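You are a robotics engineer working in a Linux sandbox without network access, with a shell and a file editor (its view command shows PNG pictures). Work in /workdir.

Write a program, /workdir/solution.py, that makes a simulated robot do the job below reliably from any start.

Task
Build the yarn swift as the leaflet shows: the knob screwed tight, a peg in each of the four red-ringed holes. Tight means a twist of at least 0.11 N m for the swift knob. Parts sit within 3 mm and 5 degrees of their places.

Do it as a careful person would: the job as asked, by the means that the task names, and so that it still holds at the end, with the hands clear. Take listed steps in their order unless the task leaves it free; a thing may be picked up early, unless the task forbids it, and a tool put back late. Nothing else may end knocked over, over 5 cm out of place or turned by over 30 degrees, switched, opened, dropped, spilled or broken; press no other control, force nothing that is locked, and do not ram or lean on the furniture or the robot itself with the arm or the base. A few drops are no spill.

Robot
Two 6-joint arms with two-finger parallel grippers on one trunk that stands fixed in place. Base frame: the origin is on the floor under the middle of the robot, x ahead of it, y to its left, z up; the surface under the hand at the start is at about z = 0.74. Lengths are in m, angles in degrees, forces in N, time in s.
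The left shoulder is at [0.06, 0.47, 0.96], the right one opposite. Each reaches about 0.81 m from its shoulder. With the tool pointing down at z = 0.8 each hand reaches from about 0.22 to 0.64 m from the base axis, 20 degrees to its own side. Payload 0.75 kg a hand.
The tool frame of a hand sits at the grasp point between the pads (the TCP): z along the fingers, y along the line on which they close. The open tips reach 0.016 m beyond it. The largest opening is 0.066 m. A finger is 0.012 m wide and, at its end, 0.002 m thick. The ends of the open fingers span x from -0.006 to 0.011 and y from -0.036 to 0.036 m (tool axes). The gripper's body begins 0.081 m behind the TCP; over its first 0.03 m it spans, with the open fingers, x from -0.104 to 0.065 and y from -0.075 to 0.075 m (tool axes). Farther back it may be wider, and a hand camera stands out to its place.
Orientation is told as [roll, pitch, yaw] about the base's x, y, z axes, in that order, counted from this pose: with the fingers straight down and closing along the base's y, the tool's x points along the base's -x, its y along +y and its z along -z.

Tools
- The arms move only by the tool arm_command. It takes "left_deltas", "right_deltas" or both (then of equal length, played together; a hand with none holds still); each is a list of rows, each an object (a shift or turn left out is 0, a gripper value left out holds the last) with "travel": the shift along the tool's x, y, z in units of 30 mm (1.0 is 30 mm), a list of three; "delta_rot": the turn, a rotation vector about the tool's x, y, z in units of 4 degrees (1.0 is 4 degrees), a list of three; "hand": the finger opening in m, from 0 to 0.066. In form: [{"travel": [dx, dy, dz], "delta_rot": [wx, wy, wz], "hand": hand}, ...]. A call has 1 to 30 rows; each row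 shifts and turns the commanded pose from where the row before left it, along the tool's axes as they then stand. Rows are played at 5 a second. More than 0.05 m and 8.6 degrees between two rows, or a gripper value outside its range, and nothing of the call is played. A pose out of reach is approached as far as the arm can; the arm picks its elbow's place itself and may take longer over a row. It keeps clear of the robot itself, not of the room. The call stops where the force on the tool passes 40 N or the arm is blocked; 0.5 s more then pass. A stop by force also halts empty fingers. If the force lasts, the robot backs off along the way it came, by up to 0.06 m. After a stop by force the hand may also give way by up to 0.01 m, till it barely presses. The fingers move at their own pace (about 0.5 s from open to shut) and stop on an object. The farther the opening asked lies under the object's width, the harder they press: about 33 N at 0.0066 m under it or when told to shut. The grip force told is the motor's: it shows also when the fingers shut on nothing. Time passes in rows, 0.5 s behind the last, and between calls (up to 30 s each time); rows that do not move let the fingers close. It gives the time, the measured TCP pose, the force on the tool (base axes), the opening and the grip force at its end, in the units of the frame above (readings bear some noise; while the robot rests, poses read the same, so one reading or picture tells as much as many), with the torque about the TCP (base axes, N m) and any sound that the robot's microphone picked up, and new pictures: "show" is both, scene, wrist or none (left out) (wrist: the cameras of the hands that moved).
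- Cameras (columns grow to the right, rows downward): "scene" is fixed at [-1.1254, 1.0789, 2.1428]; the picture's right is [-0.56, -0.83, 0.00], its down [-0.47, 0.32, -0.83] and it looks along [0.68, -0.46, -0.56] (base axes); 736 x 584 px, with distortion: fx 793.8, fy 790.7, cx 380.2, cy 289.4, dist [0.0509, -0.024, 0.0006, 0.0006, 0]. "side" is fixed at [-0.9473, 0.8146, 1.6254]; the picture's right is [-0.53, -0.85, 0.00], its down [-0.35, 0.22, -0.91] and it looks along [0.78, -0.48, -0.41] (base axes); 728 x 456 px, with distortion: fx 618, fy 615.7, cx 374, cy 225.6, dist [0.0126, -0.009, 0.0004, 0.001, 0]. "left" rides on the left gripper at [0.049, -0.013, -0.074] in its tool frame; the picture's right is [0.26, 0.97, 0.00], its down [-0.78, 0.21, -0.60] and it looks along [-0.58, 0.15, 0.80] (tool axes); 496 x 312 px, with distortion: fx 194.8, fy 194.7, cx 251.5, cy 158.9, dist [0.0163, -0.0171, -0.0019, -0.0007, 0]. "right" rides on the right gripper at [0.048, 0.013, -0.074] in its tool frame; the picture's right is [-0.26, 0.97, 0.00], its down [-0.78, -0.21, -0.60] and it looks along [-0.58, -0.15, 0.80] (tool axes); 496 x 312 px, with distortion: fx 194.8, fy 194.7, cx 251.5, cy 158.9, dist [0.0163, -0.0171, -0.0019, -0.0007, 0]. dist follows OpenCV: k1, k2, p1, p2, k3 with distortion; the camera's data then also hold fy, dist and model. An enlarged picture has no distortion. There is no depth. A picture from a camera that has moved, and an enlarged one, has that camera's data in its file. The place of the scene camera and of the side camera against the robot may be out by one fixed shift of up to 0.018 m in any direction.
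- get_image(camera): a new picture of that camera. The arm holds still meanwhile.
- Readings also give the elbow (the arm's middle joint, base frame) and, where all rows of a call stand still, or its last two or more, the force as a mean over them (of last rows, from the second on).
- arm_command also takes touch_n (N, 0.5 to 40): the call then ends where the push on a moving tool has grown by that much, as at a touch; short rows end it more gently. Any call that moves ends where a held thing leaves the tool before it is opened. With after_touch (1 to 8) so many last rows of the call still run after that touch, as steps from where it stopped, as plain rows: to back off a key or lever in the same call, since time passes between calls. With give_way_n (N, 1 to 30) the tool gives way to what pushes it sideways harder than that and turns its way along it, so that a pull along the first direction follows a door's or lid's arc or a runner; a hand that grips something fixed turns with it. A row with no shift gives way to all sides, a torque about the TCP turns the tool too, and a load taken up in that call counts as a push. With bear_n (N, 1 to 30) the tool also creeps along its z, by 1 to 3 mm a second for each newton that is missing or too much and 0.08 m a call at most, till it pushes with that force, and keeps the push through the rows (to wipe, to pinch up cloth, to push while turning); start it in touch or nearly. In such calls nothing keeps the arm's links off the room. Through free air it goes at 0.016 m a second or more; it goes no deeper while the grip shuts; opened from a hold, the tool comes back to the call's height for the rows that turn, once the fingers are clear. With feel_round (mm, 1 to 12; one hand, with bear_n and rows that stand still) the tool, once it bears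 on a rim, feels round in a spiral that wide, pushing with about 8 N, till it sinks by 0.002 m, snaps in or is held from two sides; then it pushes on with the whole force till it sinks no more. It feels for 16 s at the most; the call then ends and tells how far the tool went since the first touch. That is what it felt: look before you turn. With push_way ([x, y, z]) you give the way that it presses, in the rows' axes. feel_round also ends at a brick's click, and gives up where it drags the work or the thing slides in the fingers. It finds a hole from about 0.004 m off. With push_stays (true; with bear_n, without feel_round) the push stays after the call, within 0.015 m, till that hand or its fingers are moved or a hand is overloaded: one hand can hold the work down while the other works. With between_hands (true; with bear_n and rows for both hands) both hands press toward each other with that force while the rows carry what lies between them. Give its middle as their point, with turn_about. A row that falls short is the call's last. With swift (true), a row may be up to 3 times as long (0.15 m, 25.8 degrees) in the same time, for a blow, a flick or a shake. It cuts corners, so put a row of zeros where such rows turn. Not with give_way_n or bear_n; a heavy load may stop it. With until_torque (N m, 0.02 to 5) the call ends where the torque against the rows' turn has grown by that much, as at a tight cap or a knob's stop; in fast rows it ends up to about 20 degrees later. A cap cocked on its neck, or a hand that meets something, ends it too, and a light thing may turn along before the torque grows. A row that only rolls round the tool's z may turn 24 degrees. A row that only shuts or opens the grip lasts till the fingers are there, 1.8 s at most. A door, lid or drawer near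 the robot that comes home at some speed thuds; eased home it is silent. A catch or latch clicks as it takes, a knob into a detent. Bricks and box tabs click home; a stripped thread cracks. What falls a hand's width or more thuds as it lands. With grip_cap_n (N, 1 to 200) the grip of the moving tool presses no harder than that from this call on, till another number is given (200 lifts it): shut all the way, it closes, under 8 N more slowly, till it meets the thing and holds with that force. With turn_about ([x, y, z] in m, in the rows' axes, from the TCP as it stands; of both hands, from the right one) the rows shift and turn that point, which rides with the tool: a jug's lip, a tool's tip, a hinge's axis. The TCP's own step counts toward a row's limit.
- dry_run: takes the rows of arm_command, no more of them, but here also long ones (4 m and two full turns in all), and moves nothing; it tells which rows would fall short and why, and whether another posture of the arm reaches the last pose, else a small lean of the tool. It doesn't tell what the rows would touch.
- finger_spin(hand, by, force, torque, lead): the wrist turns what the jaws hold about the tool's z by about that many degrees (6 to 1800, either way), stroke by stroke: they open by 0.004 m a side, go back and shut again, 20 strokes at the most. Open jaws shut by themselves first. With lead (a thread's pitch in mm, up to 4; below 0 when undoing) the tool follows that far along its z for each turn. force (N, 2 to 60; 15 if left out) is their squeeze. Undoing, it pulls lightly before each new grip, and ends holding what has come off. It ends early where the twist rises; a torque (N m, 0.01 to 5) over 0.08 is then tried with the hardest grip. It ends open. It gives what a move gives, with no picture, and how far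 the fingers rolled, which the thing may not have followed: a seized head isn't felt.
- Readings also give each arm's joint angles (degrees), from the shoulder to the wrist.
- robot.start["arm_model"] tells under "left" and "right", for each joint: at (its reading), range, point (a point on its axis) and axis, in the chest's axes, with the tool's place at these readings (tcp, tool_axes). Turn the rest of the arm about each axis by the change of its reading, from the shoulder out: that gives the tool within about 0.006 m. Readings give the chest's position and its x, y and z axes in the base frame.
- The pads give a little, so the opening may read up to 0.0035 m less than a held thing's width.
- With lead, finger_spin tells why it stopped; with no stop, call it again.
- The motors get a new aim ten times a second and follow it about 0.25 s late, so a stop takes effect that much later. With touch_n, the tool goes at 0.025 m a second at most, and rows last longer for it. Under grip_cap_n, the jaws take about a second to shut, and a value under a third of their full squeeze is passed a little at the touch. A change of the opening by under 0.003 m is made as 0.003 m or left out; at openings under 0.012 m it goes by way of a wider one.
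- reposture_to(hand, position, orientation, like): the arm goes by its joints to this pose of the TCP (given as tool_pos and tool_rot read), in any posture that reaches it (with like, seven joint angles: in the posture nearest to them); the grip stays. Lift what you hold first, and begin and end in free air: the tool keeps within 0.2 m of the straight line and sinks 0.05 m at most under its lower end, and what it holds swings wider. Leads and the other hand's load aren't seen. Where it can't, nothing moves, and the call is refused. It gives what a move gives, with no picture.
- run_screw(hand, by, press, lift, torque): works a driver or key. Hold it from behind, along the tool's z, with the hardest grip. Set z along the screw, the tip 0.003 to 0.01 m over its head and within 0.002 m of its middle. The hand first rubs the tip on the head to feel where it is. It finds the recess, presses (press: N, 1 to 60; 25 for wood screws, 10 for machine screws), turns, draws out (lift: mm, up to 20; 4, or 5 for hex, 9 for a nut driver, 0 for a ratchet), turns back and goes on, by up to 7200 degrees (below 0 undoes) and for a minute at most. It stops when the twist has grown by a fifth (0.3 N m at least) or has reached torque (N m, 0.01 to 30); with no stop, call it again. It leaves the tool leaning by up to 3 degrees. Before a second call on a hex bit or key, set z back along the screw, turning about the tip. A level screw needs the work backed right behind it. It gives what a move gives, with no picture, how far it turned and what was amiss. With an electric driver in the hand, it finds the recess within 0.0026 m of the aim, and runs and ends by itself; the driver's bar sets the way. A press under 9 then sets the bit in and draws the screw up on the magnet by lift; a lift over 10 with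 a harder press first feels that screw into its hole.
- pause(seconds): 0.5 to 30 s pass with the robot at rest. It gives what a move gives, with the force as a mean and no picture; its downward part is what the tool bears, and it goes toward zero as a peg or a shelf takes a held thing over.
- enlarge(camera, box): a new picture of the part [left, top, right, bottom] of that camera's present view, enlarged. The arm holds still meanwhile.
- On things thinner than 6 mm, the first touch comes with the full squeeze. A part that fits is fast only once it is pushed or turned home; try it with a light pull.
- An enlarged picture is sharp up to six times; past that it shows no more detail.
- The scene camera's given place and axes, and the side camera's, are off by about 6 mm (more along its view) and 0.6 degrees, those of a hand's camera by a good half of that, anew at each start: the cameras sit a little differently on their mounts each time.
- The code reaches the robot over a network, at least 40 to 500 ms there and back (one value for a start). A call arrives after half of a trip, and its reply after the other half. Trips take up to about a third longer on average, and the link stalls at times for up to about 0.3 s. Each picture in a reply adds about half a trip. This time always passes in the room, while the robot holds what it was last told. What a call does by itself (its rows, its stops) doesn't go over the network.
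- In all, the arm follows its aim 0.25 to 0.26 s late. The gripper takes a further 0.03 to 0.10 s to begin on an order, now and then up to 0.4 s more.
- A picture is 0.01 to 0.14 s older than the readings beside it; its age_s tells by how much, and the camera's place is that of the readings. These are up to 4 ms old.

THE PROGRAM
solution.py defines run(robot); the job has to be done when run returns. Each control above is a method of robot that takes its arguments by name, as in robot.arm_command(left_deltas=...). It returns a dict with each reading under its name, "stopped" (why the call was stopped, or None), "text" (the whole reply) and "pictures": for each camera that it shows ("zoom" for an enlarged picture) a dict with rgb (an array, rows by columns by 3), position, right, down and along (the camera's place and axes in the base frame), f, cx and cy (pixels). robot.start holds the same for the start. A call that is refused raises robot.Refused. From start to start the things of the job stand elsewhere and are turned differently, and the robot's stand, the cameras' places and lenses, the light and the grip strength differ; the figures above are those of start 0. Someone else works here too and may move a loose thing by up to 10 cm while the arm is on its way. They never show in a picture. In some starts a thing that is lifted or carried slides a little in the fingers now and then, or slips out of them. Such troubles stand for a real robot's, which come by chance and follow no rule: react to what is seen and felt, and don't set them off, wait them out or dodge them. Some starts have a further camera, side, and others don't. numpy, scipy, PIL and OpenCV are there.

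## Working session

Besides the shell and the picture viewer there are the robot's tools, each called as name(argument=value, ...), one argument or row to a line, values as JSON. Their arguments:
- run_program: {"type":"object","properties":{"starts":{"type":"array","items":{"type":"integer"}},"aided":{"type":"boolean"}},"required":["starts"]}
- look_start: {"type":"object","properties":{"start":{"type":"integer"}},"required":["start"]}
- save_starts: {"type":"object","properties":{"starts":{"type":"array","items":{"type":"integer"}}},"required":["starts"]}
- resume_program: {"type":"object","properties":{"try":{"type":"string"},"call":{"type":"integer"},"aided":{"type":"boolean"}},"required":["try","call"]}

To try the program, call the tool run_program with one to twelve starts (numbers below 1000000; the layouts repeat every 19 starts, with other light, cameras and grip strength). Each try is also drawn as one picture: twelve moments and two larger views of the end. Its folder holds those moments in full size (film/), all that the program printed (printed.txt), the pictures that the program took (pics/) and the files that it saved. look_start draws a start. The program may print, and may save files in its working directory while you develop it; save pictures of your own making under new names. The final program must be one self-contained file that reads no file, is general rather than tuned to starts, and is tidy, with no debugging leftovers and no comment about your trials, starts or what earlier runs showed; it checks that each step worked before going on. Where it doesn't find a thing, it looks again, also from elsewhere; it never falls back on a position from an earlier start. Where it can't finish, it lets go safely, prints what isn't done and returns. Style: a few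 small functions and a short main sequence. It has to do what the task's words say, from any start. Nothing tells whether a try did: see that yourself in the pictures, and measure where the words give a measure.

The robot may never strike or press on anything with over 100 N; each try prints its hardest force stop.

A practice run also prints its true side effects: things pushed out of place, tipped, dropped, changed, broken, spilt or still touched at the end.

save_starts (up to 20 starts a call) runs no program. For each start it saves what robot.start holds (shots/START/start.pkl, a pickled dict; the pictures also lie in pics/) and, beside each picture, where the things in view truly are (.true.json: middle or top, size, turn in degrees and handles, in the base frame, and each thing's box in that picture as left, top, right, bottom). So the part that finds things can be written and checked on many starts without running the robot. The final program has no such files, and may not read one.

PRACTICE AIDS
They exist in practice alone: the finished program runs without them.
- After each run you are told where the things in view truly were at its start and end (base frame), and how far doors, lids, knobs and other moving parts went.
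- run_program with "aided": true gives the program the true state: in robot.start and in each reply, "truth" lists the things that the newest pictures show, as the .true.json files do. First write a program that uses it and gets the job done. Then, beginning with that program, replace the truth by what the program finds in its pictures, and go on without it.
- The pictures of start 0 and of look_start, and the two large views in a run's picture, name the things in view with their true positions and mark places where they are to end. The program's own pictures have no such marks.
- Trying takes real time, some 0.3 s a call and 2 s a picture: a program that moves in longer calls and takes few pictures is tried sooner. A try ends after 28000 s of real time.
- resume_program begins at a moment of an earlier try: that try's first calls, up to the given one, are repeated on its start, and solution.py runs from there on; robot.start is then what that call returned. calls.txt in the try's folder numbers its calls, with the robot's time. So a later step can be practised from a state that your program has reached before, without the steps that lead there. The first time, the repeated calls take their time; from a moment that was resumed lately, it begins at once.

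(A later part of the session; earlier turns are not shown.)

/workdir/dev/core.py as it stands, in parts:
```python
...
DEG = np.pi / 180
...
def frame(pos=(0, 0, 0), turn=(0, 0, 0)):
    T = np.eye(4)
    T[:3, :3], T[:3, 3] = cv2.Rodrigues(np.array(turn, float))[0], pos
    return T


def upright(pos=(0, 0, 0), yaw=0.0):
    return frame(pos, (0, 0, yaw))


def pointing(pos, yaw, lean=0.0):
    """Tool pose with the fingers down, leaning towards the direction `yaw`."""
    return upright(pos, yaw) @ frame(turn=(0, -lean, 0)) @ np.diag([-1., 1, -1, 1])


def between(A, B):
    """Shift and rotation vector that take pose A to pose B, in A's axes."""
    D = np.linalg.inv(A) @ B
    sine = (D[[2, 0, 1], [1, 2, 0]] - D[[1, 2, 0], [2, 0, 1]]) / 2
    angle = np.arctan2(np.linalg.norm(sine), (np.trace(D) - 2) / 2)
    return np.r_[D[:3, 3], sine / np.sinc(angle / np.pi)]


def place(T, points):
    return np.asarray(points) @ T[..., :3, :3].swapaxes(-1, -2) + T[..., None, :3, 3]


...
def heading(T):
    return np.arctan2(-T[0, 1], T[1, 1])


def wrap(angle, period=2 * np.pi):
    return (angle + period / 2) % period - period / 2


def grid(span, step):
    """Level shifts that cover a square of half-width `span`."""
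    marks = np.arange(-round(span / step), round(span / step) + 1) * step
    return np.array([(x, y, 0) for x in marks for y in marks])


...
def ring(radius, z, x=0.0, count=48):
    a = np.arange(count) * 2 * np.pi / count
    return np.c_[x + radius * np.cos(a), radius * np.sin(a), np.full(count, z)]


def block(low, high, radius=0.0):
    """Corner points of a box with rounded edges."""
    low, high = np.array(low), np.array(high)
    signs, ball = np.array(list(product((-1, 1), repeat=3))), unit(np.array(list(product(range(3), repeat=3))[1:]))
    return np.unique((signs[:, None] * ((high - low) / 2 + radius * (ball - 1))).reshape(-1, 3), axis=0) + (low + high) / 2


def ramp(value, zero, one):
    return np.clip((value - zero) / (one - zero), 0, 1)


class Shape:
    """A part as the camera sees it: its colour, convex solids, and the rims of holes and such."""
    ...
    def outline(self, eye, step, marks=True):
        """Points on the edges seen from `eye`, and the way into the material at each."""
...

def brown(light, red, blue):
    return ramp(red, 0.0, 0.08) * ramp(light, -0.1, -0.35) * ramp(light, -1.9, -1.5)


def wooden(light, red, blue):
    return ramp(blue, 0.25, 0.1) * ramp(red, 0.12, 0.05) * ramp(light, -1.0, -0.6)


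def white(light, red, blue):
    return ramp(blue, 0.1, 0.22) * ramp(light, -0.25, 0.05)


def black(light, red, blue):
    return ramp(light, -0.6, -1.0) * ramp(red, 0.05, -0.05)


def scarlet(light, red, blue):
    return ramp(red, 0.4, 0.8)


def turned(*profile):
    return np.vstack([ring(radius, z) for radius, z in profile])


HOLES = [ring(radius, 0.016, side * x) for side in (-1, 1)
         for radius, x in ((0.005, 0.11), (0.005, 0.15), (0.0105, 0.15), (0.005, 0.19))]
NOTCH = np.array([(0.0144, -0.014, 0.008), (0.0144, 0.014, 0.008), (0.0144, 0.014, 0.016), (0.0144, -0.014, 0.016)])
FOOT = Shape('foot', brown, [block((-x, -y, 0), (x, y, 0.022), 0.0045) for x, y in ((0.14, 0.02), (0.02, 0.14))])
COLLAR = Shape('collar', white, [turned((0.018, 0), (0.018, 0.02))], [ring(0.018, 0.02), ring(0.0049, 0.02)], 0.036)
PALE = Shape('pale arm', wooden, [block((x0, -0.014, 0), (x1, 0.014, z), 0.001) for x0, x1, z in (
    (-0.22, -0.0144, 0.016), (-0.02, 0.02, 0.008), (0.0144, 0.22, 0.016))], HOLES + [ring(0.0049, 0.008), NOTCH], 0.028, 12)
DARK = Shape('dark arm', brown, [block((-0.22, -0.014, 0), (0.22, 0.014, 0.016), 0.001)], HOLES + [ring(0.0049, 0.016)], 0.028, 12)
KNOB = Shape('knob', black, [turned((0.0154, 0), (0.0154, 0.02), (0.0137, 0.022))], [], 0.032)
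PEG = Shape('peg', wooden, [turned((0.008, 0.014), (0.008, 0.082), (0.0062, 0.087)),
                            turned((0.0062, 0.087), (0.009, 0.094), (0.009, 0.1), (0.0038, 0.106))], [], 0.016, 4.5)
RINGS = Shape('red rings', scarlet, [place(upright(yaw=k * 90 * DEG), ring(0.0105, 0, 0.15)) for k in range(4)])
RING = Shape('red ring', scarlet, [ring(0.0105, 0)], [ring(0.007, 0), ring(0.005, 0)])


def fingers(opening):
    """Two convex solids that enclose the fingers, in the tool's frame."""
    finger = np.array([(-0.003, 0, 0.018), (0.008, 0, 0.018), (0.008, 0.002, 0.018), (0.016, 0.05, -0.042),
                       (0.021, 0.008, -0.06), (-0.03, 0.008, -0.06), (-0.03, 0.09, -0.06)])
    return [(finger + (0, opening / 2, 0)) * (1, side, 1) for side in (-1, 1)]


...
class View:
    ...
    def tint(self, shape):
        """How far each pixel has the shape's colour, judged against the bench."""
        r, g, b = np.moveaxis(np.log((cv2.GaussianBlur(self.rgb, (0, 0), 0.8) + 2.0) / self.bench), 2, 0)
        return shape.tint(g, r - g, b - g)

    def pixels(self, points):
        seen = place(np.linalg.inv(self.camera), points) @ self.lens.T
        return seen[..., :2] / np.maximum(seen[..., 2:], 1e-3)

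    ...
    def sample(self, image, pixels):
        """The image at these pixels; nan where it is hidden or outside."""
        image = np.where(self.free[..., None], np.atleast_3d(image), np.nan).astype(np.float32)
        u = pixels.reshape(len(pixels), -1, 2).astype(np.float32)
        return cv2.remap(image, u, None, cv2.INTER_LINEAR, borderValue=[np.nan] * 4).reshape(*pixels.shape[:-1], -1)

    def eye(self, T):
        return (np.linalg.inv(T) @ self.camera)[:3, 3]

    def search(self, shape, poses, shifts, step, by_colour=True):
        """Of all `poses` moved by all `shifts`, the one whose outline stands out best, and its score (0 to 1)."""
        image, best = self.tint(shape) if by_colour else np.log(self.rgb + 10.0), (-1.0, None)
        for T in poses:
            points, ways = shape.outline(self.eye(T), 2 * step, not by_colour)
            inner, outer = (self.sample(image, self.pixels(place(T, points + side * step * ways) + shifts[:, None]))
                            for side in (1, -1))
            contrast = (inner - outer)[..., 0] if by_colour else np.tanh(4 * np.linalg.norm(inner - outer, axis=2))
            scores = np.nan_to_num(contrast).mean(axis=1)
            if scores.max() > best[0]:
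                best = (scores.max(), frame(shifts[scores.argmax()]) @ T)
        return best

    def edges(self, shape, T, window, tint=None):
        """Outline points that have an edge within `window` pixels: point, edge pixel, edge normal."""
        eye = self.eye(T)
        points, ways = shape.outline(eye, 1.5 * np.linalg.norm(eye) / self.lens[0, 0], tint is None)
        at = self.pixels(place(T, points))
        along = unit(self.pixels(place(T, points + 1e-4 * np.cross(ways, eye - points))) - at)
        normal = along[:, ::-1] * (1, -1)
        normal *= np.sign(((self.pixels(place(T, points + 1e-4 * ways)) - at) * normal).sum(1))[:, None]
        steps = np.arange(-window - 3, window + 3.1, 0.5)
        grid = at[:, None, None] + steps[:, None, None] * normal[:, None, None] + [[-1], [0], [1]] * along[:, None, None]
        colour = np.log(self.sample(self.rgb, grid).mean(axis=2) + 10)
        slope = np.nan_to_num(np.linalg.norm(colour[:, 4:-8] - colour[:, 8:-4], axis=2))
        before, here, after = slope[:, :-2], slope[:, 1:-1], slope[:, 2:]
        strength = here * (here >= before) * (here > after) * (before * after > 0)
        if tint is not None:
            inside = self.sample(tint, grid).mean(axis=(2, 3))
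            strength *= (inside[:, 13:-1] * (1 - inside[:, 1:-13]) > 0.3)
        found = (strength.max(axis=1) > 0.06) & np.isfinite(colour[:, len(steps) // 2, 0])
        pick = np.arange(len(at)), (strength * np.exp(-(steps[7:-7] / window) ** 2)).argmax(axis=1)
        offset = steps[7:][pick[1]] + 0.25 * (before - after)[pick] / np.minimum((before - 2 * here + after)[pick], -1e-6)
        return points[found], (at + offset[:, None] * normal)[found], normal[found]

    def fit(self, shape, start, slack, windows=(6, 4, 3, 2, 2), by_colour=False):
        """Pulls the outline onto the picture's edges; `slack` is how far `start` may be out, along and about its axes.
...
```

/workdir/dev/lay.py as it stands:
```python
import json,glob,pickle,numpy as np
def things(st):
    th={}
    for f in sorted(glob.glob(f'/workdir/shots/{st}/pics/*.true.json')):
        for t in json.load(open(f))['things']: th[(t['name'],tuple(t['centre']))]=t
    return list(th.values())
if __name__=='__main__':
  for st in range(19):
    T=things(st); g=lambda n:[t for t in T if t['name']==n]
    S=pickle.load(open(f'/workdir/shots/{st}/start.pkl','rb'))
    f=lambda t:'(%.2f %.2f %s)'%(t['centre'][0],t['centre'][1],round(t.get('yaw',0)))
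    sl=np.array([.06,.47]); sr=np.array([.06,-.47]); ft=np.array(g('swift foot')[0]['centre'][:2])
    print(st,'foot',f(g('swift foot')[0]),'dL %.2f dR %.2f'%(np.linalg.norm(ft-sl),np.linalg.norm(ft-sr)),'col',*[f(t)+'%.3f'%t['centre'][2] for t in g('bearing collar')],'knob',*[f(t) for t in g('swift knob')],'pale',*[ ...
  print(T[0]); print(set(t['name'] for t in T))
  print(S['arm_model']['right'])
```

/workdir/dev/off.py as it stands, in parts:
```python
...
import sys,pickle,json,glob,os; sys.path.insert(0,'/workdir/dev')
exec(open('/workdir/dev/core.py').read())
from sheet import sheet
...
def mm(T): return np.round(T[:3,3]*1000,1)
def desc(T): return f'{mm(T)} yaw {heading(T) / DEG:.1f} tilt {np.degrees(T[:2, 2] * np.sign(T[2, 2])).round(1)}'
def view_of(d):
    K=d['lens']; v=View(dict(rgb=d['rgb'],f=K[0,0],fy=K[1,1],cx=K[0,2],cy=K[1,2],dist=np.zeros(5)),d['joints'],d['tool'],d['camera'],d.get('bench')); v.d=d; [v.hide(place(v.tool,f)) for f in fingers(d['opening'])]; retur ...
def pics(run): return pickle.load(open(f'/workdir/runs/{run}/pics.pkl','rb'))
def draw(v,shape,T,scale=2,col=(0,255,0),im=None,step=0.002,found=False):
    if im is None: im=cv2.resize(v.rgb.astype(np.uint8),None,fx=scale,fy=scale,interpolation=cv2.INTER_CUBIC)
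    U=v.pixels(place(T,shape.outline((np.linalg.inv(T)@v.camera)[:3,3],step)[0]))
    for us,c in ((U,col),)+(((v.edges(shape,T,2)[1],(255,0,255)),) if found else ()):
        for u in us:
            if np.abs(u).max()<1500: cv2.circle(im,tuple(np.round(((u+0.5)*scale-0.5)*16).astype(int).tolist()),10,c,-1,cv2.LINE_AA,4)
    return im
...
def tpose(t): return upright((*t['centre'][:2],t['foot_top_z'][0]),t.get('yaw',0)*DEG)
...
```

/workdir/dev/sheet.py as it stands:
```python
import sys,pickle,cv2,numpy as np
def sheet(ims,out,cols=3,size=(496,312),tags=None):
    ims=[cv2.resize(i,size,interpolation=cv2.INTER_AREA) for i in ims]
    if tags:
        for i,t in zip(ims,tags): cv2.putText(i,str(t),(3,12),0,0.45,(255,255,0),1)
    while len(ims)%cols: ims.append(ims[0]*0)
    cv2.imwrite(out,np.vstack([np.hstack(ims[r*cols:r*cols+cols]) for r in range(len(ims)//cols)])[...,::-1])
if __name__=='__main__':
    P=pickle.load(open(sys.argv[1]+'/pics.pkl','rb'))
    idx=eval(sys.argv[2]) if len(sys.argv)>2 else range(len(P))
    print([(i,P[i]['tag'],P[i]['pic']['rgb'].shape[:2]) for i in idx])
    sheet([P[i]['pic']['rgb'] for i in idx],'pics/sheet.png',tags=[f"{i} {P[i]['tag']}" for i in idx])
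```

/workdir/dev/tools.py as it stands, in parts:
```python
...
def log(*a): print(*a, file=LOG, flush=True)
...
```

```bash
cd /workdir; python3 - <<'E'
exec(open('dev/off.py').read())
ims=[];tags=[]
for r in ('012_start0','014_start14','014_start16'):
    for i,p in enumerate(pics(r)):
        if p['tag'] in('scanR','scanL'): ims.append(p['rgb']); tags.append(f'{r[4:]} {i}')
print(len(ims)); sheet(ims[:15],'pics/sheet.png',size=(330,208),tags=tags,cols=5) if 'cols' in open('dev/sheet.py').read() else sheet(ims,'pics/sheet.png',size=(330,208),tags=tags)
E
```

```text
13
```

View /workdir/pics/sheet.png

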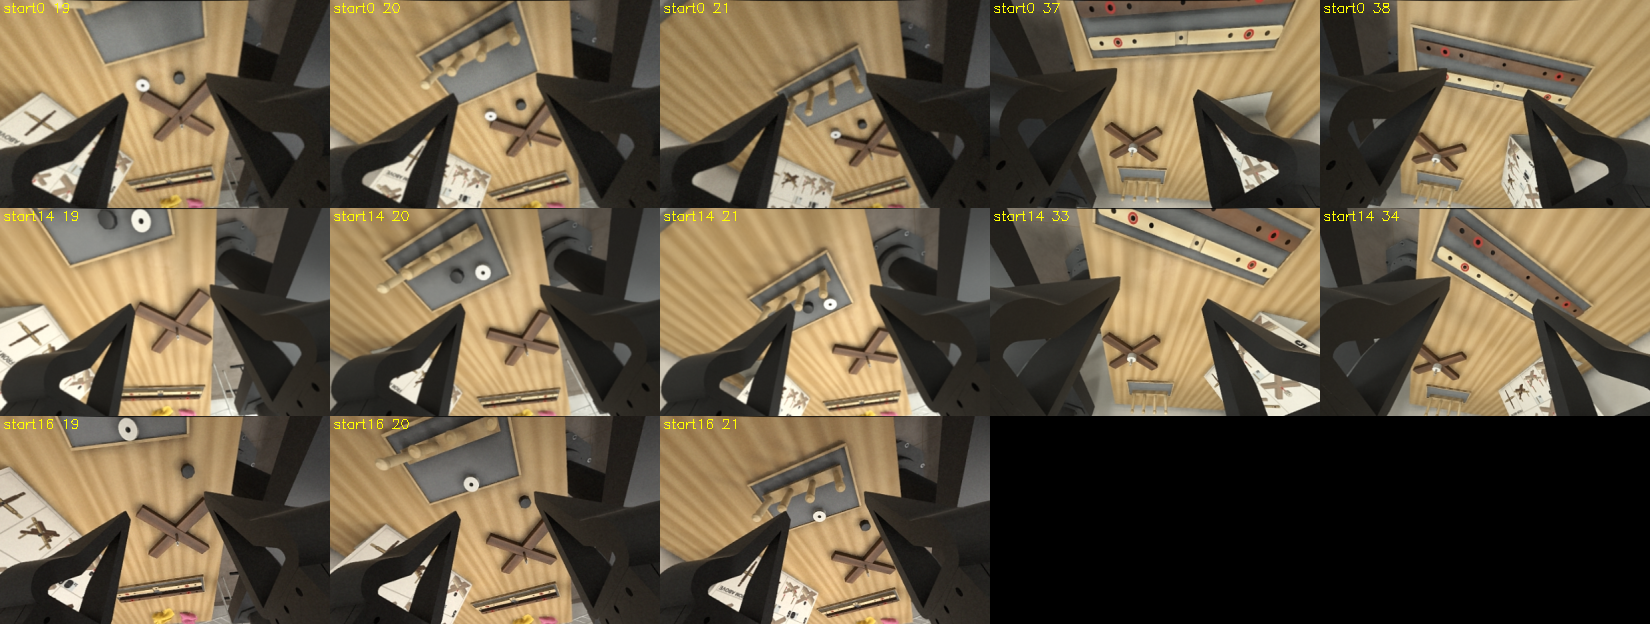

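```bash
cd /workdir; python3 - <<'E'
exec(open('dev/off.py').read())
def col(v,pts):
    im=np.log((cv2.GaussianBlur(v.rgb,(0,0),0.8)+2.0)/v.bench); s=v.sample(im,v.pixels(np.array(pts))); s=s[np.isfinite(s[:,0])]
    if len(s)<2: return None
    f=np.c_[s[:,1],s[:,0]-s[:,1],s[:,2]-s[:,1]]; return np.round(np.median(f,0),2)
for r in ('012_start0','012_start14','014_start16','013_start16'):
    th={}; 
    for t in things(int(r.split('start')[1])): th.setdefault(t['name'],[]).append(t)
    for i,p in enumerate(pics(r)):
        if p['tag'] not in('scanR','scanL'): continue
        v=view_of(p); g=lambda n:tpose(th[n][0])
        if p['tag']=='scanR': print(r,i,v.bench,'collar',col(v,place(g('bearing collar'),ring(.011,.02))),'knob',col(v,place(g('swift knob'),ring(.007,.022))),'tray',col(v,place(g('peg tray'),[(x,y,.006) for x in(-.03,-.05,.07) for y in np.arange(-.1,.1,.02)])),'peg',col(v,[place(tpose(t),(0,0,z))[0] for t in th['yarn peg'] for z in (.04,.06,.08)]))
        else: print(r,i,v.bench,*[(n[:4],col(v,place(g(n),[(x,0,.016) for x in np.arange(-.09,.09,.01)])),col(v,np.vstack([place(g(n),ring(.0087,.016,s*.15)) for s in(-1,1)]))) for n in('pale swift arm','dark swift arm')])
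print(th['peg tray'][0])
E
```

```text
012_start0 19 [191. 160. 111.] collar [ 0.02 -0.14  0.3 ] knob [-0.46 -0.17  0.31] tray [-0.25 -0.19  0.33] peg [ 0.09 -0.07  0.09]
012_start0 20 [183. 153. 105.] collar [ 0.12 -0.12  0.3 ] knob [-0.45 -0.12  0.27] tray [-0.17 -0.18  0.34] peg [-0.17 -0.01 -0.  ]
012_start0 21 [160. 133.  91.] collar [ 0.21 -0.13  0.3 ] knob [-0.47 -0.1   0.21] tray [-0.07 -0.19  0.33] peg [-0.34  0.02 -0.02]
012_start0 37 [185. 156. 108.] ('pale', array([ 0.21, -0.08,  0.12], dtype=float32), array([-0.41,  0.36,  0.13], dtype=float32)) ('dark', array([-0.6 ,  0.05,  0.13], dtype=float32), array([-0.76,  0.55,  0.23], dtype=float32))
012_start0 38 [182. 154. 106.] ('pale', array([ 0.32, -0.1 ,  0.14], dtype=float32), array([-0.33,  0.3 ,  0.09], dtype=float32)) ('dark', array([-0.39,  0.04,  0.17], dtype=float32), array([-0.68,  0.55,  0.2 ], dtype=float32))
012_start14 19 [206. 172. 120.] collar [ 0.34 -0.17  0.3 ] knob [-0.77 -0.18  0.32] tray [-0.2  -0.18  0.33] peg None
012_start14 20 [200. 167. 116.] collar [ 0.43 -0.18  0.36] knob [-0.65 -0.18  0.33] tray [-0.24 -0.19  0.33] peg [-0.02 -0.04  0.02]
012_start14 21 [187. 157. 109.] collar [ 0.49 -0.17  0.34] knob [-0.66 -0.17  0.33] tray [-0.38 -0.17  0.33] peg [-0.29  0.02 -0.04]
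012_start14 37 [205. 172. 118.] ('pale', array([ 0.27, -0.08,  0.11], dtype=float32), array([-0.51,  0.46,  0.14], dtype=float32)) ('dark', array([-0.46,  0.08,  0.1 ], dtype=float32), array([-0.78,  0.63,  0.15], dtype=float32))
012_start14 38 [191. 159. 109.] ('pale', array([ 0.32, -0.1 ,  0.13], dtype=float32), array([-0.33,  0.36,  0.14], dtype=float32)) ('dark', array([-0.42,  0.06,  0.12], dtype=float32), array([-0.71,  0.6 ,  0.2 ], dtype=float32))
014_start16 19 [179. 147. 102.] collar [ 0.35 -0.17  0.3 ] knob [-0.75 -0.18  0.33] tray [-0.38 -0.18  0.34] peg None
014_start16 20 [179. 147. 102.] collar [ 0.43 -0.17  0.31] knob [-0.58 -0.17  0.34] tray [-0.32 -0.18  0.34] peg [-0.06 -0.03  0.02]
014_start16 21 [179. 147. 102.] collar [ 0.47 -0.17  0.31] knob [-0.48 -0.16  0.3 ] tray [-0.25 -0.19  0.34] peg [-0.32  0.01 -0.03]
013_start16 19 [189. 155. 108.] collar [ 0.33 -0.17  0.29] knob [-0.78 -0.18  0.33] tray [-0.38 -0.18  0.34] peg None
013_start16 20 [175. 144. 100.] collar [ 0.47 -0.17  0.31] knob [-0.56 -0.17  0.34] tray [-0.29 -0.18  0.34] peg [-0.01 -0.03  0.02]
013_start16 21 [168. 138.  95.] collar [ 0.52 -0.17  0.31] knob [-0.4  -0.15  0.3 ] tray [-0.18 -0.18  0.35] peg [-0.26  0.02 -0.03]
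013_start16 33 [194. 157. 108.] ('pale', array([ 0.28, -0.07,  0.13], dtype=float32), array([-0.16,  0.22,  0.13], dtype=float32)) ('dark', array([-0.42,  0.05,  0.18], dtype=float32), array([-0.65,  0.55,  0.21], dtype=float32))
013_start16 34 [185. 149. 104.] ('pale', array([ 0.17, -0.07,  0.11], dtype=float32), array([-0.3 ,  0.18,  0.12], dtype=float32)) ('dark', array([-0.48,  0.06,  0.14], dtype=float32), array([-0.86,  0.57,  0.24], dtype=float32))
{'name': 'peg tray', 'centre': [0.486, -0.381, 0.752], 'size': [0.17, 0.26, 0.024], 'yaw': -93.0, 'tilt': 0, 'foot_top_z': [0.74, 0.764], 'box': [218, 197, 353, 233]}
```

```bash
cd /workdir; python3 - <<'E'
exec(open('dev/off.py').read())
P=pics('014_start14'); ims=[]
for i in (60,61,62,63,70,78):
    d=P[i]; v=view_of(d); im=cv2.resize((255*(v.rgb/255.)**0.75).astype(np.uint8),None,fx=2.5,fy=2.5,interpolation=cv2.INTER_CUBIC)
    im=draw(v,PEG,d['held'][1],2.5,im=im,step=0.004); im=draw(v,PEG,d['held'][2],2.5,im=im,step=0.004,col=(255,0,255))
    ims.append(im[60:780,520:760].copy())
cv2.imwrite('pics/sheet.png',np.hstack(ims)[...,::-1])
E
```

```text
(no output)
```

View /workdir/pics/sheet.png

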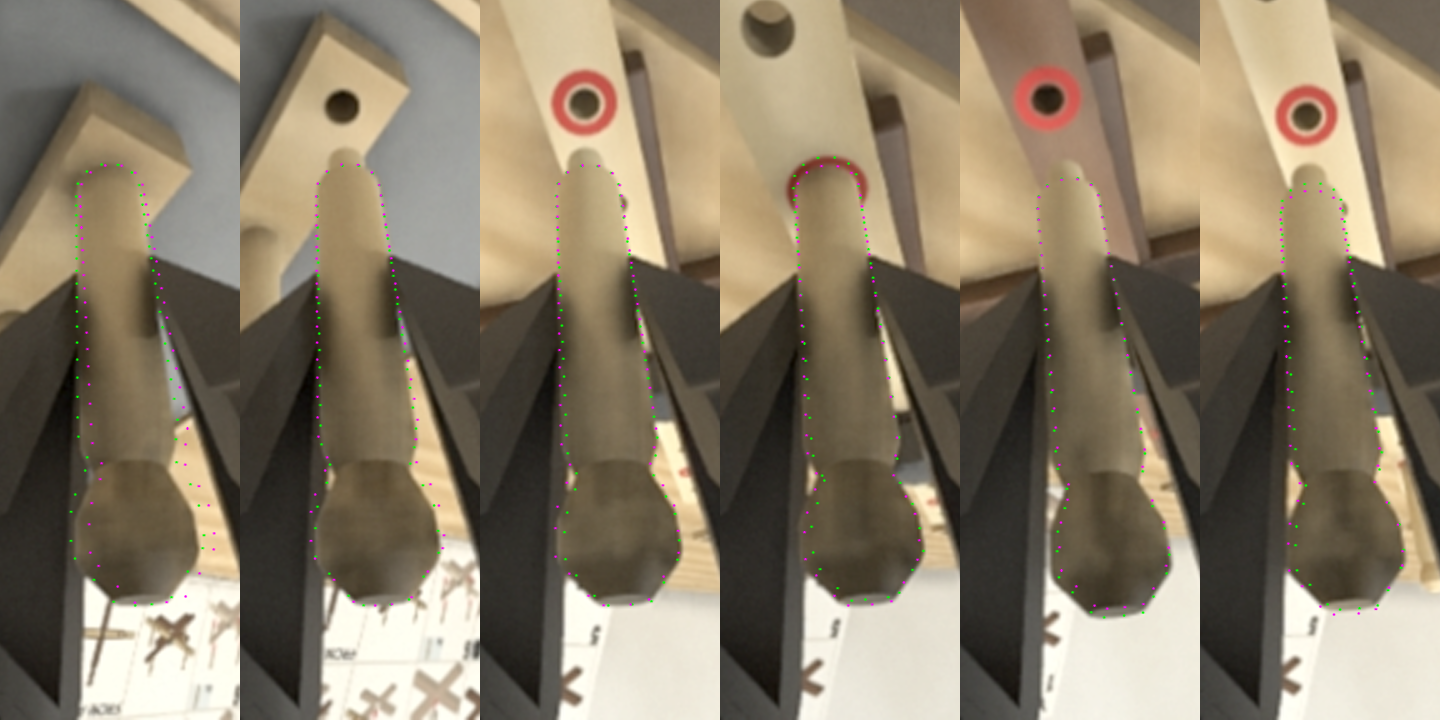

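```bash
cd /workdir; python3 - <<'E'
exec(open('dev/off.py').read())
P=pics('014_start14')
for i in (60,61,62,63,68,69,70,71,76,77,78,79):
    d=P[i]; v=view_of(d); T,T0=d['held'][1:]; H=np.linalg.inv(v.tool)
    print(i,desc(T),'| tip',mm(H@T),'head',mm(H@T@frame((0,0,.1))),'prev head',mm(H@T0@frame((0,0,.1))), 'det',np.linalg.det(T[:3,:3]).round(4), 'cam',mm(H@v.camera))
E
```

```text
60 [ 438.2 -397.6  750.7] yaw 51.2 tilt [-1.6 -2.4] | tip [18.2  0.8 55.9] head [ -3.2  -0.  -41.8] prev head [ -8.1   1.2 -39.7] det 1.0 cam [ 57.5  12.3 -77.3]
61 [ 441.7 -396.9  788.5] yaw 51.5 tilt [ 0.4 -0.9] | tip [18.6  1.  56.6] head [ -8.1  -1.  -39.7] prev head [ -3.2  -0.  -41.8] det 1.0 cam [ 57.5  12.3 -77.3]
62 [ 314.3 -132.4  830.2] yaw 45.1 tilt [3.5 3.7] | tip [19.8  0.8 56.9] head [-14.2  -1.5 -37.1] prev head [ -8.1  -1.  -39.7] det 1.0 cam [ 57.5  12.3 -77.3]
63 [ 311.9 -134.7  782.1] yaw 45.0 tilt [3.2 3.6] | tip [23.3  0.8 56.2] head [-18.1  -1.3 -34.8] prev head [-14.2  -1.5 -37.1] det 1.0 cam [ 57.5  12.3 -77.3]
68 [ 500.8 -393.6  747.5] yaw 90.1 tilt [-0.2  4.5] | tip [16.6 -0.5 57.7] head [-16.5  -0.4 -36.6] prev head [-11.7  -0.5 -38.9] det 1.0 cam [ 57.5  12.3 -77.3]
69 [ 501.9 -393.9  785. ] yaw 90.4 tilt [-0.3  6.4] | tip [16.7 -0.2 57.8] head [-19.5  -0.5 -35.5] prev head [-16.5  -0.4 -36.6] det 1.0 cam [ 57.5  12.3 -77.3]
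70 [ 313.1 -131.9  833.6] yaw 45.0 tilt [0.3 0.3] | tip [17.4  0.1 56.2] head [-18.4  -0.5 -37.2] prev head [-19.5  -0.5 -35.5] det 1.0 cam [ 57.5  12.3 -77.3]
71 [ 317.  -131.   782.2] yaw 45.4 tilt [0.7 0.4] | tip [17.9  0.3 55.9] head [-19.7  -0.7 -36.7] prev head [-18.4  -0.5 -37.2] det 1.0 cam [ 57.5  12.3 -77.3]
76 [ 561.6 -393.   752.9] yaw 89.4 tilt [0.1 4.7] | tip [17.   0.4 53.6] head [-16.2   0.1 -40.7] prev head [-12.    1.  -39.6] det 1.0 cam [ 57.5  12.3 -77.3]
77 [ 563.4 -388.2  787.2] yaw 89.7 tilt [0.5 1.5] | tip [12.  -0.4 58.4] head [-15.8  -1.3 -37.7] prev head [-16.2   0.1 -40.7] det 1.0 cam [ 57.5  12.3 -77.3]
78 [ 313.  -133.9  835. ] yaw 45.1 tilt [3.7 3.4] | tip [15.1  0.4 58.4] head [-20.2  -1.4 -35.2] prev head [-15.8  -1.3 -37.7] det 1.0 cam [ 57.5  12.3 -77.3]
79 [ 313.4 -131.   782.9] yaw 45.1 tilt [1.3 1.8] | tip [16.4  0.4 58.6] head [-21.9  -1.  -33.7] prev head [-20.2  -1.4 -35.2] det 1.0 cam [ 57.5  12.3 -77.3]
```

```bash
cd /workdir; cat > dev/t1.py <<'E'
exec(open('dev/off.py').read())
P=pics('014_start14'); ims=[]
def mk(head):
    return Shape('peg', wooden, [turned((0.008, 0.014), (0.008, 0.082), (0.0062, 0.087)), turned(*head), turned((0.0038,0),(0.0049,0.0012),(0.0049,0.014))], [], 0.016, 4.5)
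S=mk([(0.0062, 0.087), (0.009, 0.094), (0.009, 0.1), (0.0038, 0.106)])
nom=np.linalg.inv(pointing((0,0,0.06),0,15*DEG))
for i in (61,62,69,70,77,78):
    d=P[i]; v=view_of(d); H=np.linalg.inv(v.tool)
    for f in fingers(d['opening']): pass
    T0=v.tool@nom
    sc,T=v.search(S,[T0],grid(0.005,0.00125)[:,[0,2,1]]@v.tool[:3,:3].T,0.001,by_colour=False)
    T,sh=v.fit(S,T,(0.004,0.002,0.003,0.01,0.0001,0.005),(5,3,2,2))
    T2,sh2=v.fit(S,T,(0.004,0.002,0.003,0.01,0.05,0.005),(3,2,2))
    print(i,round(sc,2),round(sh,2),'tip',mm(H@T),'head',mm(H@T@frame((0,0,.1))),'| free',round(sh2,2),mm(H@T2),mm(H@T2@frame((0,0,.1))))
    if i in(61,70,78):
        im=cv2.resize((255*(v.rgb/255.)**0.6).astype(np.uint8),None,fx=5,fy=5,interpolation=cv2.INTER_CUBIC)
        im=draw(v,S,T,5,im=im,step=0.001,found=True); ims.append(np.vstack([im[380:700,1080:1500],im[900:1400,1080:1500]]))
cv2.imwrite('pics/sheet.png',np.hstack(ims)[...,::-1])
E
python3 dev/t1.py
```

```text
61 0.53 0.68 tip [18.4  1.1 56.6] head [ -7.5  -1.1 -40. ] | free 0.76 [18.7  1.1 57. ] [-10.9  -1.4 -38.5]
62 0.54 0.62 tip [18.1  0.7 56.7] head [ -7.8  -0.7 -39.9] | free 0.7 [18.4  0.7 57.1] [-11.6  -1.3 -38.2]
69 0.54 0.46 tip [15.1  0.1 56.4] head [-10.8  -0.1 -40.2] | free 0.66 [15.6  0.  56.3] [-14.3  -0.3 -39.1]
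70 0.52 0.64 tip [15.5  0.1 56.2] head [-10.4   0.  -40.4] | free 0.69 [15.8  0.  56.4] [-14.1  -0.3 -39. ]
77 0.56 0.56 tip [10.8 -0.2 58.6] head [-15.1  -1.3 -38. ] | free 0.61 [ 9.2 -0.3 59.1] [-15.3  -1.3 -37.9]
78 0.54 0.69 tip [13.6  0.6 58. ] head [-12.3  -0.8 -38.6] | free 0.72 [13.8  0.6 58.3] [-15.9  -1.2 -37.1]
```

View /workdir/pics/sheet.png

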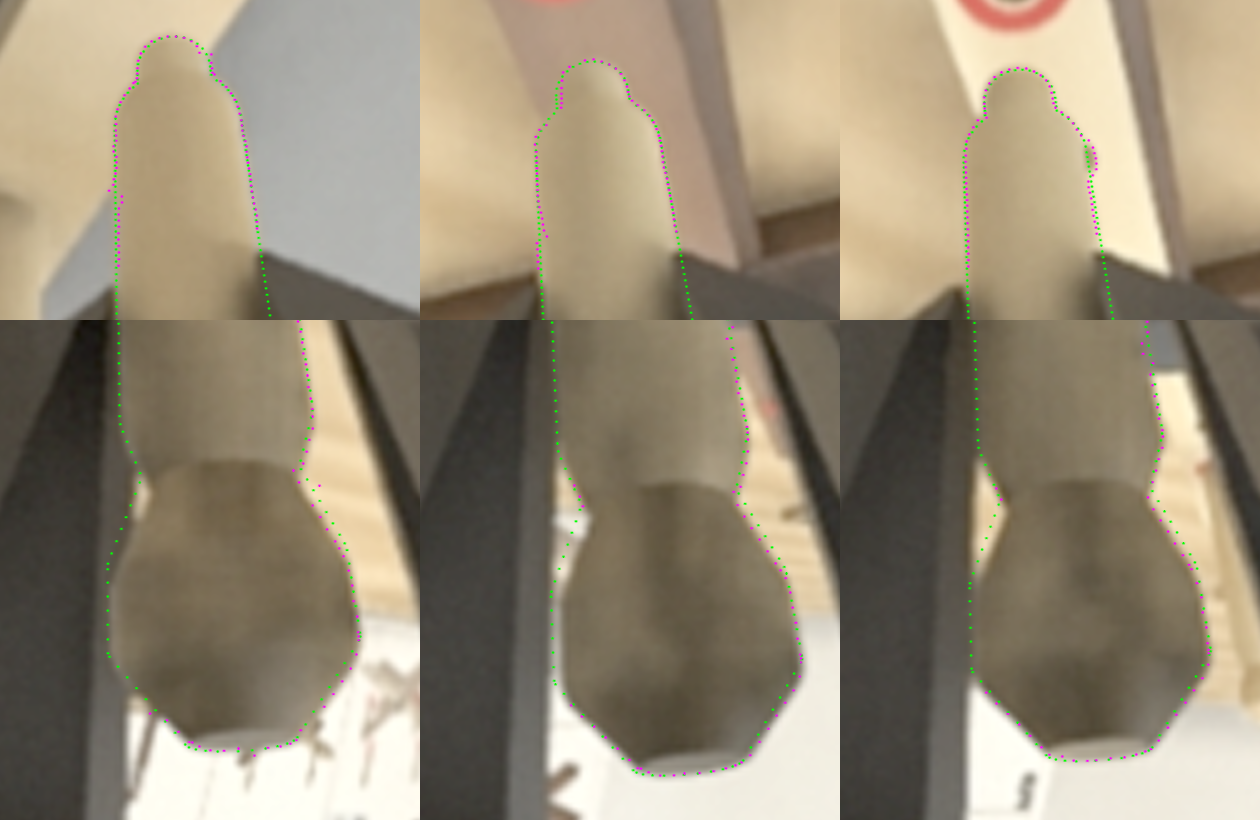

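```bash
cd /workdir; cat > dev/t1.py <<'E'
exec(open('dev/off.py').read())
P=pics('014_start14')
def mk(rn,rh,z1,z2,rt):
    return Shape('peg', wooden, [turned((0.008, 0.014), (0.008, 0.082), (rn, 0.087)), turned((rn, 0.087), (rh, z1), (rh, z2), (rt, 0.106)), turned((0.0038,0),(0.0049,0.0012),(0.0049,0.014))], [], 0.016, 4.5)
nom=np.linalg.inv(pointing((0,0,0.06),0,15*DEG))
V=[view_of(P[i]) for i in (61,62,69,70,78,63,71,79)]
for par in [(.0062,.009,.094,.1,.0038),(.0058,.0087,.094,.1,.0038),(.0056,.0085,.094,.1,.0036),(.0056,.0088,.095,.1,.0036),(.0056,.0085,.095,.1,.0036),(.0056,.0085,.095,.101,.0036),(.0052,.0085,.095,.1,.0036)]:
    S=mk(*par); out=[]
    for v in V:
        H=np.linalg.inv(v.tool); T0=v.tool@nom
        sc,T=v.search(S,[T0],grid(0.005,0.00125)[:,[0,2,1]]@v.tool[:3,:3].T,0.001,by_colour=False)
        T,sh=v.fit(S,T,(0.004,0.002,0.003,0.01,0.0001,0.005),(5,3,2,2))
        T2,sh2=v.fit(S,T,(0.004,0.002,0.003,0.01,0.05,0.005),(3,2,2,2))
        out.append((sh,sh2,np.degrees(between(T,T2)[4]),mm(H@T2)[0]))
    o=np.array(out); print(par,o[:,:2].mean(0),o[:,2].round(1),o[:,3])
E
python3 dev/t1.py
```

```text
(0.0062, 0.009, 0.094, 0.1, 0.0038) [0.6  0.67] [2.2 2.5 2.4 2.4 2.3 1.5 2.7 3. ] [18.7 18.4 15.6 15.8 13.8 16.3 16.4 14.6]
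(0.0058, 0.0087, 0.094, 0.1, 0.0038) [0.6  0.65] [ 2.1  2.3  2.6  1.5  1.3  2.6  1.7 -1.2] [18.6 18.4 15.2 15.8 13.8 16.3 16.4  9.9]
(0.0056, 0.0085, 0.094, 0.1, 0.0036) [0.6  0.62] [1.5 2.2 0.3 0.8 0.8 2.  2.5 0.9] [18.6 18.4 15.8 15.7 13.8 16.3 16.4 14.5]
(0.0056, 0.0088, 0.095, 0.1, 0.0036) [0.64 0.65] [1.3 2.1 0.4 0.8 0.6 2.  1.1 1.2] [18.6 18.4 15.7 15.8 13.8 16.3 16.3 14.4]
(0.0056, 0.0085, 0.095, 0.1, 0.0036) [0.59 0.61] [ 1.4  1.7 -0.2  0.3  0.2  1.4  0.7  0.9] [18.6 18.4 15.8 15.7 13.8 16.3 16.3 14.5]
(0.0056, 0.0085, 0.095, 0.101, 0.0036) [0.65 0.65] [ 1.   1.3  0.2  0.4  0.2 -0.1  0.6  0.7] [18.5 18.3 15.6 15.7 13.8 16.1 16.3 14.3]
(0.0052, 0.0085, 0.095, 0.1, 0.0036) [0.6 0.6] [ 1.3  1.8 -0.8 -0.4  0.6  0.8  0.2  0.3] [18.6 18.4 15.8 15.7 13.8 16.1 16.3 14.7]
```

```bash
cd /workdir; cp dev/core.py dev/core_v2.py; cp dev/main.py dev/main_v2.py; python3 - <<'E'
s=open('dev/core.py').read()
a=s.index("def brown(light"); b=s.index("def fingers(opening)")
s=s[:a]+'''def brown(light, red, blue):
    return ramp(red, 0.0, 0.08) * ramp(light, -0.1, -0.35) * ramp(light, -1.9, -1.5)


def blond(light, red, blue):
    return ramp(blue, 0.27, 0.19) * ramp(red, 0.02, -0.04) * ramp(light, -0.15, 0.1)


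def grey(light, red, blue):
    return ramp(blue, 0.14, 0.26) * ramp(red, 0.0, -0.1)


def white(light, red, blue):
    return grey(light, red, blue) * ramp(light, -0.2, 0.05)


def black(light, red, blue):
    return ramp(light, -0.25, -0.6) * ramp(red, 0.02, -0.06)


def scarlet(light, red, blue):
    return ramp(red, 0.15, 0.45)


def turned(*profile):
    return np.vstack([ring(radius, z) for radius, z in profile])


def crossed(parts):
    return parts + [place(upright(yaw=90 * DEG), part) for part in parts]


HOLES = [ring(radius, 0.016, side * x) for side in (-1, 1)
         for radius, x in ((0.005, 0.11), (0.005, 0.15), (0.0105, 0.15), (0.005, 0.19))]
NOTCH = np.array([(0.0144, -0.014, 0.008), (0.0144, 0.014, 0.008), (0.0144, 0.014, 0.016), (0.0144, -0.014, 0.016)])
FOOT = Shape('foot', brown, crossed([block((-0.14, -0.02, 0), (0.14, 0.02, 0.022), 0.0045)]))
COLLAR = Shape('collar', white, [turned((0.018, 0), (0.018, 0.02))], [ring(0.018, 0.02), ring(0.0049, 0.02)], 0.036)
PALE = Shape('pale arm', blond, [block((x0, -0.014, 0), (x1, 0.014, z), 0.001) for x0, x1, z in (
    (-0.22, -0.0144, 0.016), (-0.02, 0.02, 0.008), (0.0144, 0.22, 0.016))], HOLES + [ring(0.0049, 0.008), NOTCH], 0.028, 12)
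DARK = Shape('dark arm', brown, [block((-0.22, -0.014, 0), (0.22, 0.014, 0.016), 0.001)], HOLES + [ring(0.0049, 0.016)], 0.028, 12)
SWIFT = Shape('swift', None, crossed(DARK.solids), crossed(HOLES))
KNOB = Shape('knob', black, [turned((0.0154, 0), (0.0154, 0.02), (0.0137, 0.022))], [], 0.032)
SEATED_PEG = Shape('peg', None, [turned((0.008, 0.014), (0.008, 0.082), (0.0056, 0.087)),
                                 turned((0.0056, 0.087), (0.0086, 0.095), (0.0086, 0.101), (0.0036, 0.106))])
PEG = Shape('peg', None, SEATED_PEG.solids + [turned((0.0038, 0), (0.0049, 0.0012), (0.0049, 0.014))], [], 0.016, 3)
RING = Shape('red ring', scarlet, [ring(0.0105, 0)], [ring(0.007, 0), ring(0.005, 0)])
TRAY = Shape('peg tray', grey, [block((-0.124, -0.079, 0.006), (0.124, 0.079, 0.009))])


'''+s[b:]
a=s.index("    def search(self"); b=s.index("    def edges(self")
s=s[:a]+'''    def search(self, shape, poses, shifts, step, by_colour=True):
        """Of all `poses` moved by all `shifts`, the one whose outline stands out best, and its score (0 to 1)."""
        image = np.dstack([np.log(self.rgb + 10.0), self.tint(shape) if by_colour else self.free])
        best = (-1.0, None)
        for T in poses:
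            points, ways = shape.outline(self.eye(T), 2 * step, not by_colour)
            inner, outer = (self.sample(image, self.pixels(place(T, points + side * step * ways) + shifts[:, None]))
                            for side in (1, -1))
            contrast = inner[..., 3] * np.tanh(4 * np.linalg.norm((inner - outer)[..., :3], axis=2))
            scores = np.nan_to_num(contrast).mean(axis=1)
            if scores.max() > best[0]:
                best = (scores.max(), frame(shifts[scores.argmax()]) @ T)
        return best

'''+s[b:]
open('dev/core.py','w').write(s)
E
cat > dev/t2.py <<'E'
exec(open('dev/off.py').read())
import time
def turns(T, degrees): return [T @ upright(yaw=angle * DEG) for angle in degrees]
for r in ('012_start0','012_start14','014_start16','013_start16'):
    th={}
    for t in things(int(r.split('start')[1])): th.setdefault(t['name'],[]).append(t)
    for i,p in enumerate(pics(r)):
        if p['tag'] not in('scanR','scanL'): continue
        v=view_of(p); out=[]
        if p['tag']=='scanR':
            jobs=[(S,n,[upright(np.array([.44,-.3,.743])+s) for s in grid(.16,.08)],grid(.04,.004),.004) for S,n in((COLLAR,'bearing collar'),(KNOB,'swift knob'))]+[(TRAY,'peg tray',turns(upright((.44,-.36,.74)),range(-24,25,4)),grid(.16,.008),.008)]
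        else: jobs=[(S,n,turns(upright((.5,.38,.746)),np.arange(-30,31,1.5)),grid(.18,.006),.005) for S,n in((PALE,'pale swift arm'),(DARK,'dark swift arm'))]
        for S,n,poses,sh,st in jobs:
            t0=time.time(); sc,T=v.search(S,poses,sh,st); G=tpose(th[n][0])
            if S is TRAY: T,share=v.fit(S,T,(.01,.01,.0002,.001,.001,.1),(8,6,4,3),by_colour=True)
            out.append(f'{S.name} {sc:.2f} {((T-G)[:2,3]*1000).round()} {wrap(heading(T)-heading(G),np.pi/2)/DEG:.1f} {time.time()-t0:.1f}s')
        print(r,i,' | '.join(out))
E
python3 dev/t2.py
```

```text
012_start0 19 collar 0.90 [-4. -9.] -26.0 0.1s | knob 0.69 [-4. -2.] 27.0 0.1s | peg tray 0.47 [-5. -1.] 0.3 0.3s
012_start0 20 collar 0.67 [-4. -5.] -26.0 0.1s | knob 0.84 [ -16. -226.] 27.0 0.1s | peg tray 0.79 [-5. -1.] 0.3 0.3s
012_start0 21 collar 0.60 [-4. -1.] -26.0 0.1s | knob 0.60 [-168. -238.] 27.0 0.1s | peg tray 0.68 [-6.  0.] 0.4 0.2s
012_start0 37 pale arm 0.90 [5. 2.] -1.0 2.5s | dark arm 0.32 [22. 15.] -4.0 2.2s
012_start0 38 pale arm 0.56 [23.  2.] -1.0 2.4s | dark arm 0.48 [-2.  3.] -1.0 2.4s
012_start14 19 collar 0.76 [1. 3.] 27.0 0.1s | knob 0.87 [-227.   57.] -31.0 0.1s | peg tray 0.45 [ 2. -0.] 0.3 0.2s
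012_start14 20 collar 1.00 [1. 3.] 27.0 0.1s | knob 0.93 [-3. -3.] -31.0 0.1s | peg tray 0.83 [ 2. -0.] 0.4 0.2s
012_start14 21 collar 0.89 [1. 7.] 27.0 0.1s | knob 0.97 [-3. -3.] -31.0 0.1s | peg tray 0.72 [1. 0.] 0.3 0.3s
012_start14 37 pale arm 0.83 [ 2. -2.] 0.0 2.5s | dark arm 0.39 [1. 6.] -1.5 2.5s
012_start14 38 pale arm 0.61 [ 2. -2.] 0.0 2.5s | dark arm 0.47 [7. 0.] 0.0 2.4s
014_start16 19 collar 0.93 [7. 1.] -23.0 0.1s | knob 0.91 [4. 2.] -10.0 0.1s | peg tray 0.38 [2. 0.] -0.7 0.2s
014_start16 20 collar 0.96 [7. 1.] -23.0 0.1s | knob 0.84 [ 164. -226.] -10.0 0.1s | peg tray 0.66 [ 3. -0.] -0.8 0.2s
014_start16 21 collar 0.75 [7. 5.] -23.0 0.1s | knob 0.87 [   8. -218.] -10.0 0.1s | peg tray 0.78 [ 4. -0.] -0.7 0.2s
013_start16 19 collar 0.97 [7. 1.] -23.0 0.1s | knob 0.88 [4. 2.] -10.0 0.1s | peg tray 0.38 [2. 0.] -0.8 0.2s
013_start16 20 collar 0.94 [7. 1.] -23.0 0.1s | knob 0.82 [ 168. -226.] -10.0 0.1s | peg tray 0.67 [ 3. -0.] -0.8 0.2s
013_start16 21 collar 0.73 [7. 5.] -23.0 0.2s | knob 0.80 [-124. -142.] -10.0 0.1s | peg tray 0.78 [ 5. -0.] -0.8 0.2s
013_start16 33 pale arm 0.76 [28. -1.] -0.5 2.4s | dark arm 0.54 [4. 0.] -0.5 2.4s
013_start16 34 pale arm 0.36 [-50. -13.] 1.0 2.6s | dark arm 0.38 [70.  6.] -0.5 2.5s
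```

```bash
cd /workdir; cat > dev/t2.py <<'E'
exec(open('dev/off.py').read())
import time
def turns(T, degrees): return [T @ upright(yaw=angle * DEG) for angle in degrees]
for r in ('012_start0','012_start14','014_start16','013_start16'):
    th={}
    for t in things(int(r.split('start')[1])): th.setdefault(t['name'],[]).append(t)
    for i,p in enumerate(pics(r)):
        if p['tag'] not in('scanR',): continue
        v=view_of(p); out=[]; G=tpose(th['swift knob'][0])
        for st in (0.003,0.002,0.0015):
            res=[v.search(KNOB,[upright(np.array([.44,-.3,.743])+s)],grid(.02,.002),st) for s in grid(.18,.04)]
            ok=[np.linalg.norm((T-G)[:2,3])<0.02 for s,T in res]
            tr=max([x for x,o in zip(res,ok) if o],key=lambda x:x[0]); fa=max([x for x,o in zip(res,ok) if not o],key=lambda x:x[0])
            sh=[v.fit(KNOB,x[1],(0.005, 0.005, 0.003, 0.004, 0.004, 0.02),(3,2,2))[1] for x in (tr,fa)]
            out.append(f'{st}: true {tr[0]:.2f}/{sh[0]:.2f} false {fa[0]:.2f}/{sh[1]:.2f}')
        print(r,i,' | '.join(out))
E
python3 dev/t2.py
```

```text
012_start0 19 0.003: true 0.60/0.65 false 0.32/0.25 | 0.002: true 0.53/0.65 false 0.28/0.25 | 0.0015: true 0.45/0.65 false 0.25/0.25
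012_start0 20 0.003: true 0.46/0.55 false 0.83/0.44 | 0.002: true 0.36/0.38 false 0.73/0.44 | 0.0015: true 0.33/0.41 false 0.66/0.41
012_start0 21 0.003: true 0.39/0.51 false 0.45/0.33 | 0.002: true 0.33/0.42 false 0.38/0.33 | 0.0015: true 0.29/0.41 false 0.32/0.33
012_start14 19 0.003: true 0.77/0.82 false 0.83/0.24 | 0.002: true 0.72/0.85 false 0.77/0.24 | 0.0015: true 0.71/0.85 false 0.71/0.32
012_start14 20 0.003: true 0.94/0.92 false 0.82/0.28 | 0.002: true 0.94/0.92 false 0.72/0.32 | 0.0015: true 0.92/0.92 false 0.70/0.32
012_start14 21 0.003: true 0.97/0.67 false 0.79/0.27 | 0.002: true 0.95/0.67 false 0.70/0.27 | 0.0015: true 0.92/0.67 false 0.66/0.33
014_start16 19 0.003: true 0.86/0.92 false 0.41/0.35 | 0.002: true 0.65/0.45 false 0.38/0.43 | 0.0015: true 0.61/0.45 false 0.37/0.38
014_start16 20 0.003: true 0.58/0.52 false 0.81/0.35 | 0.002: true 0.50/0.98 false 0.65/0.40 | 0.0015: true 0.46/0.54 false 0.57/0.37
014_start16 21 0.003: true 0.45/0.39 false 0.80/0.44 | 0.002: true 0.40/0.39 false 0.68/0.44 | 0.0015: true 0.36/0.39 false 0.60/0.44
013_start16 19 0.003: true 0.88/0.92 false 0.44/0.38 | 0.002: true 0.67/0.92 false 0.40/0.38 | 0.0015: true 0.64/0.92 false 0.40/0.40
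013_start16 20 0.003: true 0.56/0.48 false 0.77/0.48 | 0.002: true 0.48/0.48 false 0.66/0.35 | 0.0015: true 0.45/0.48 false 0.56/0.32
013_start16 21 0.003: true 0.42/0.44 false 0.76/0.44 | 0.002: true 0.36/0.41 false 0.66/0.44 | 0.0015: true 0.34/0.41 false 0.56/0.30
```

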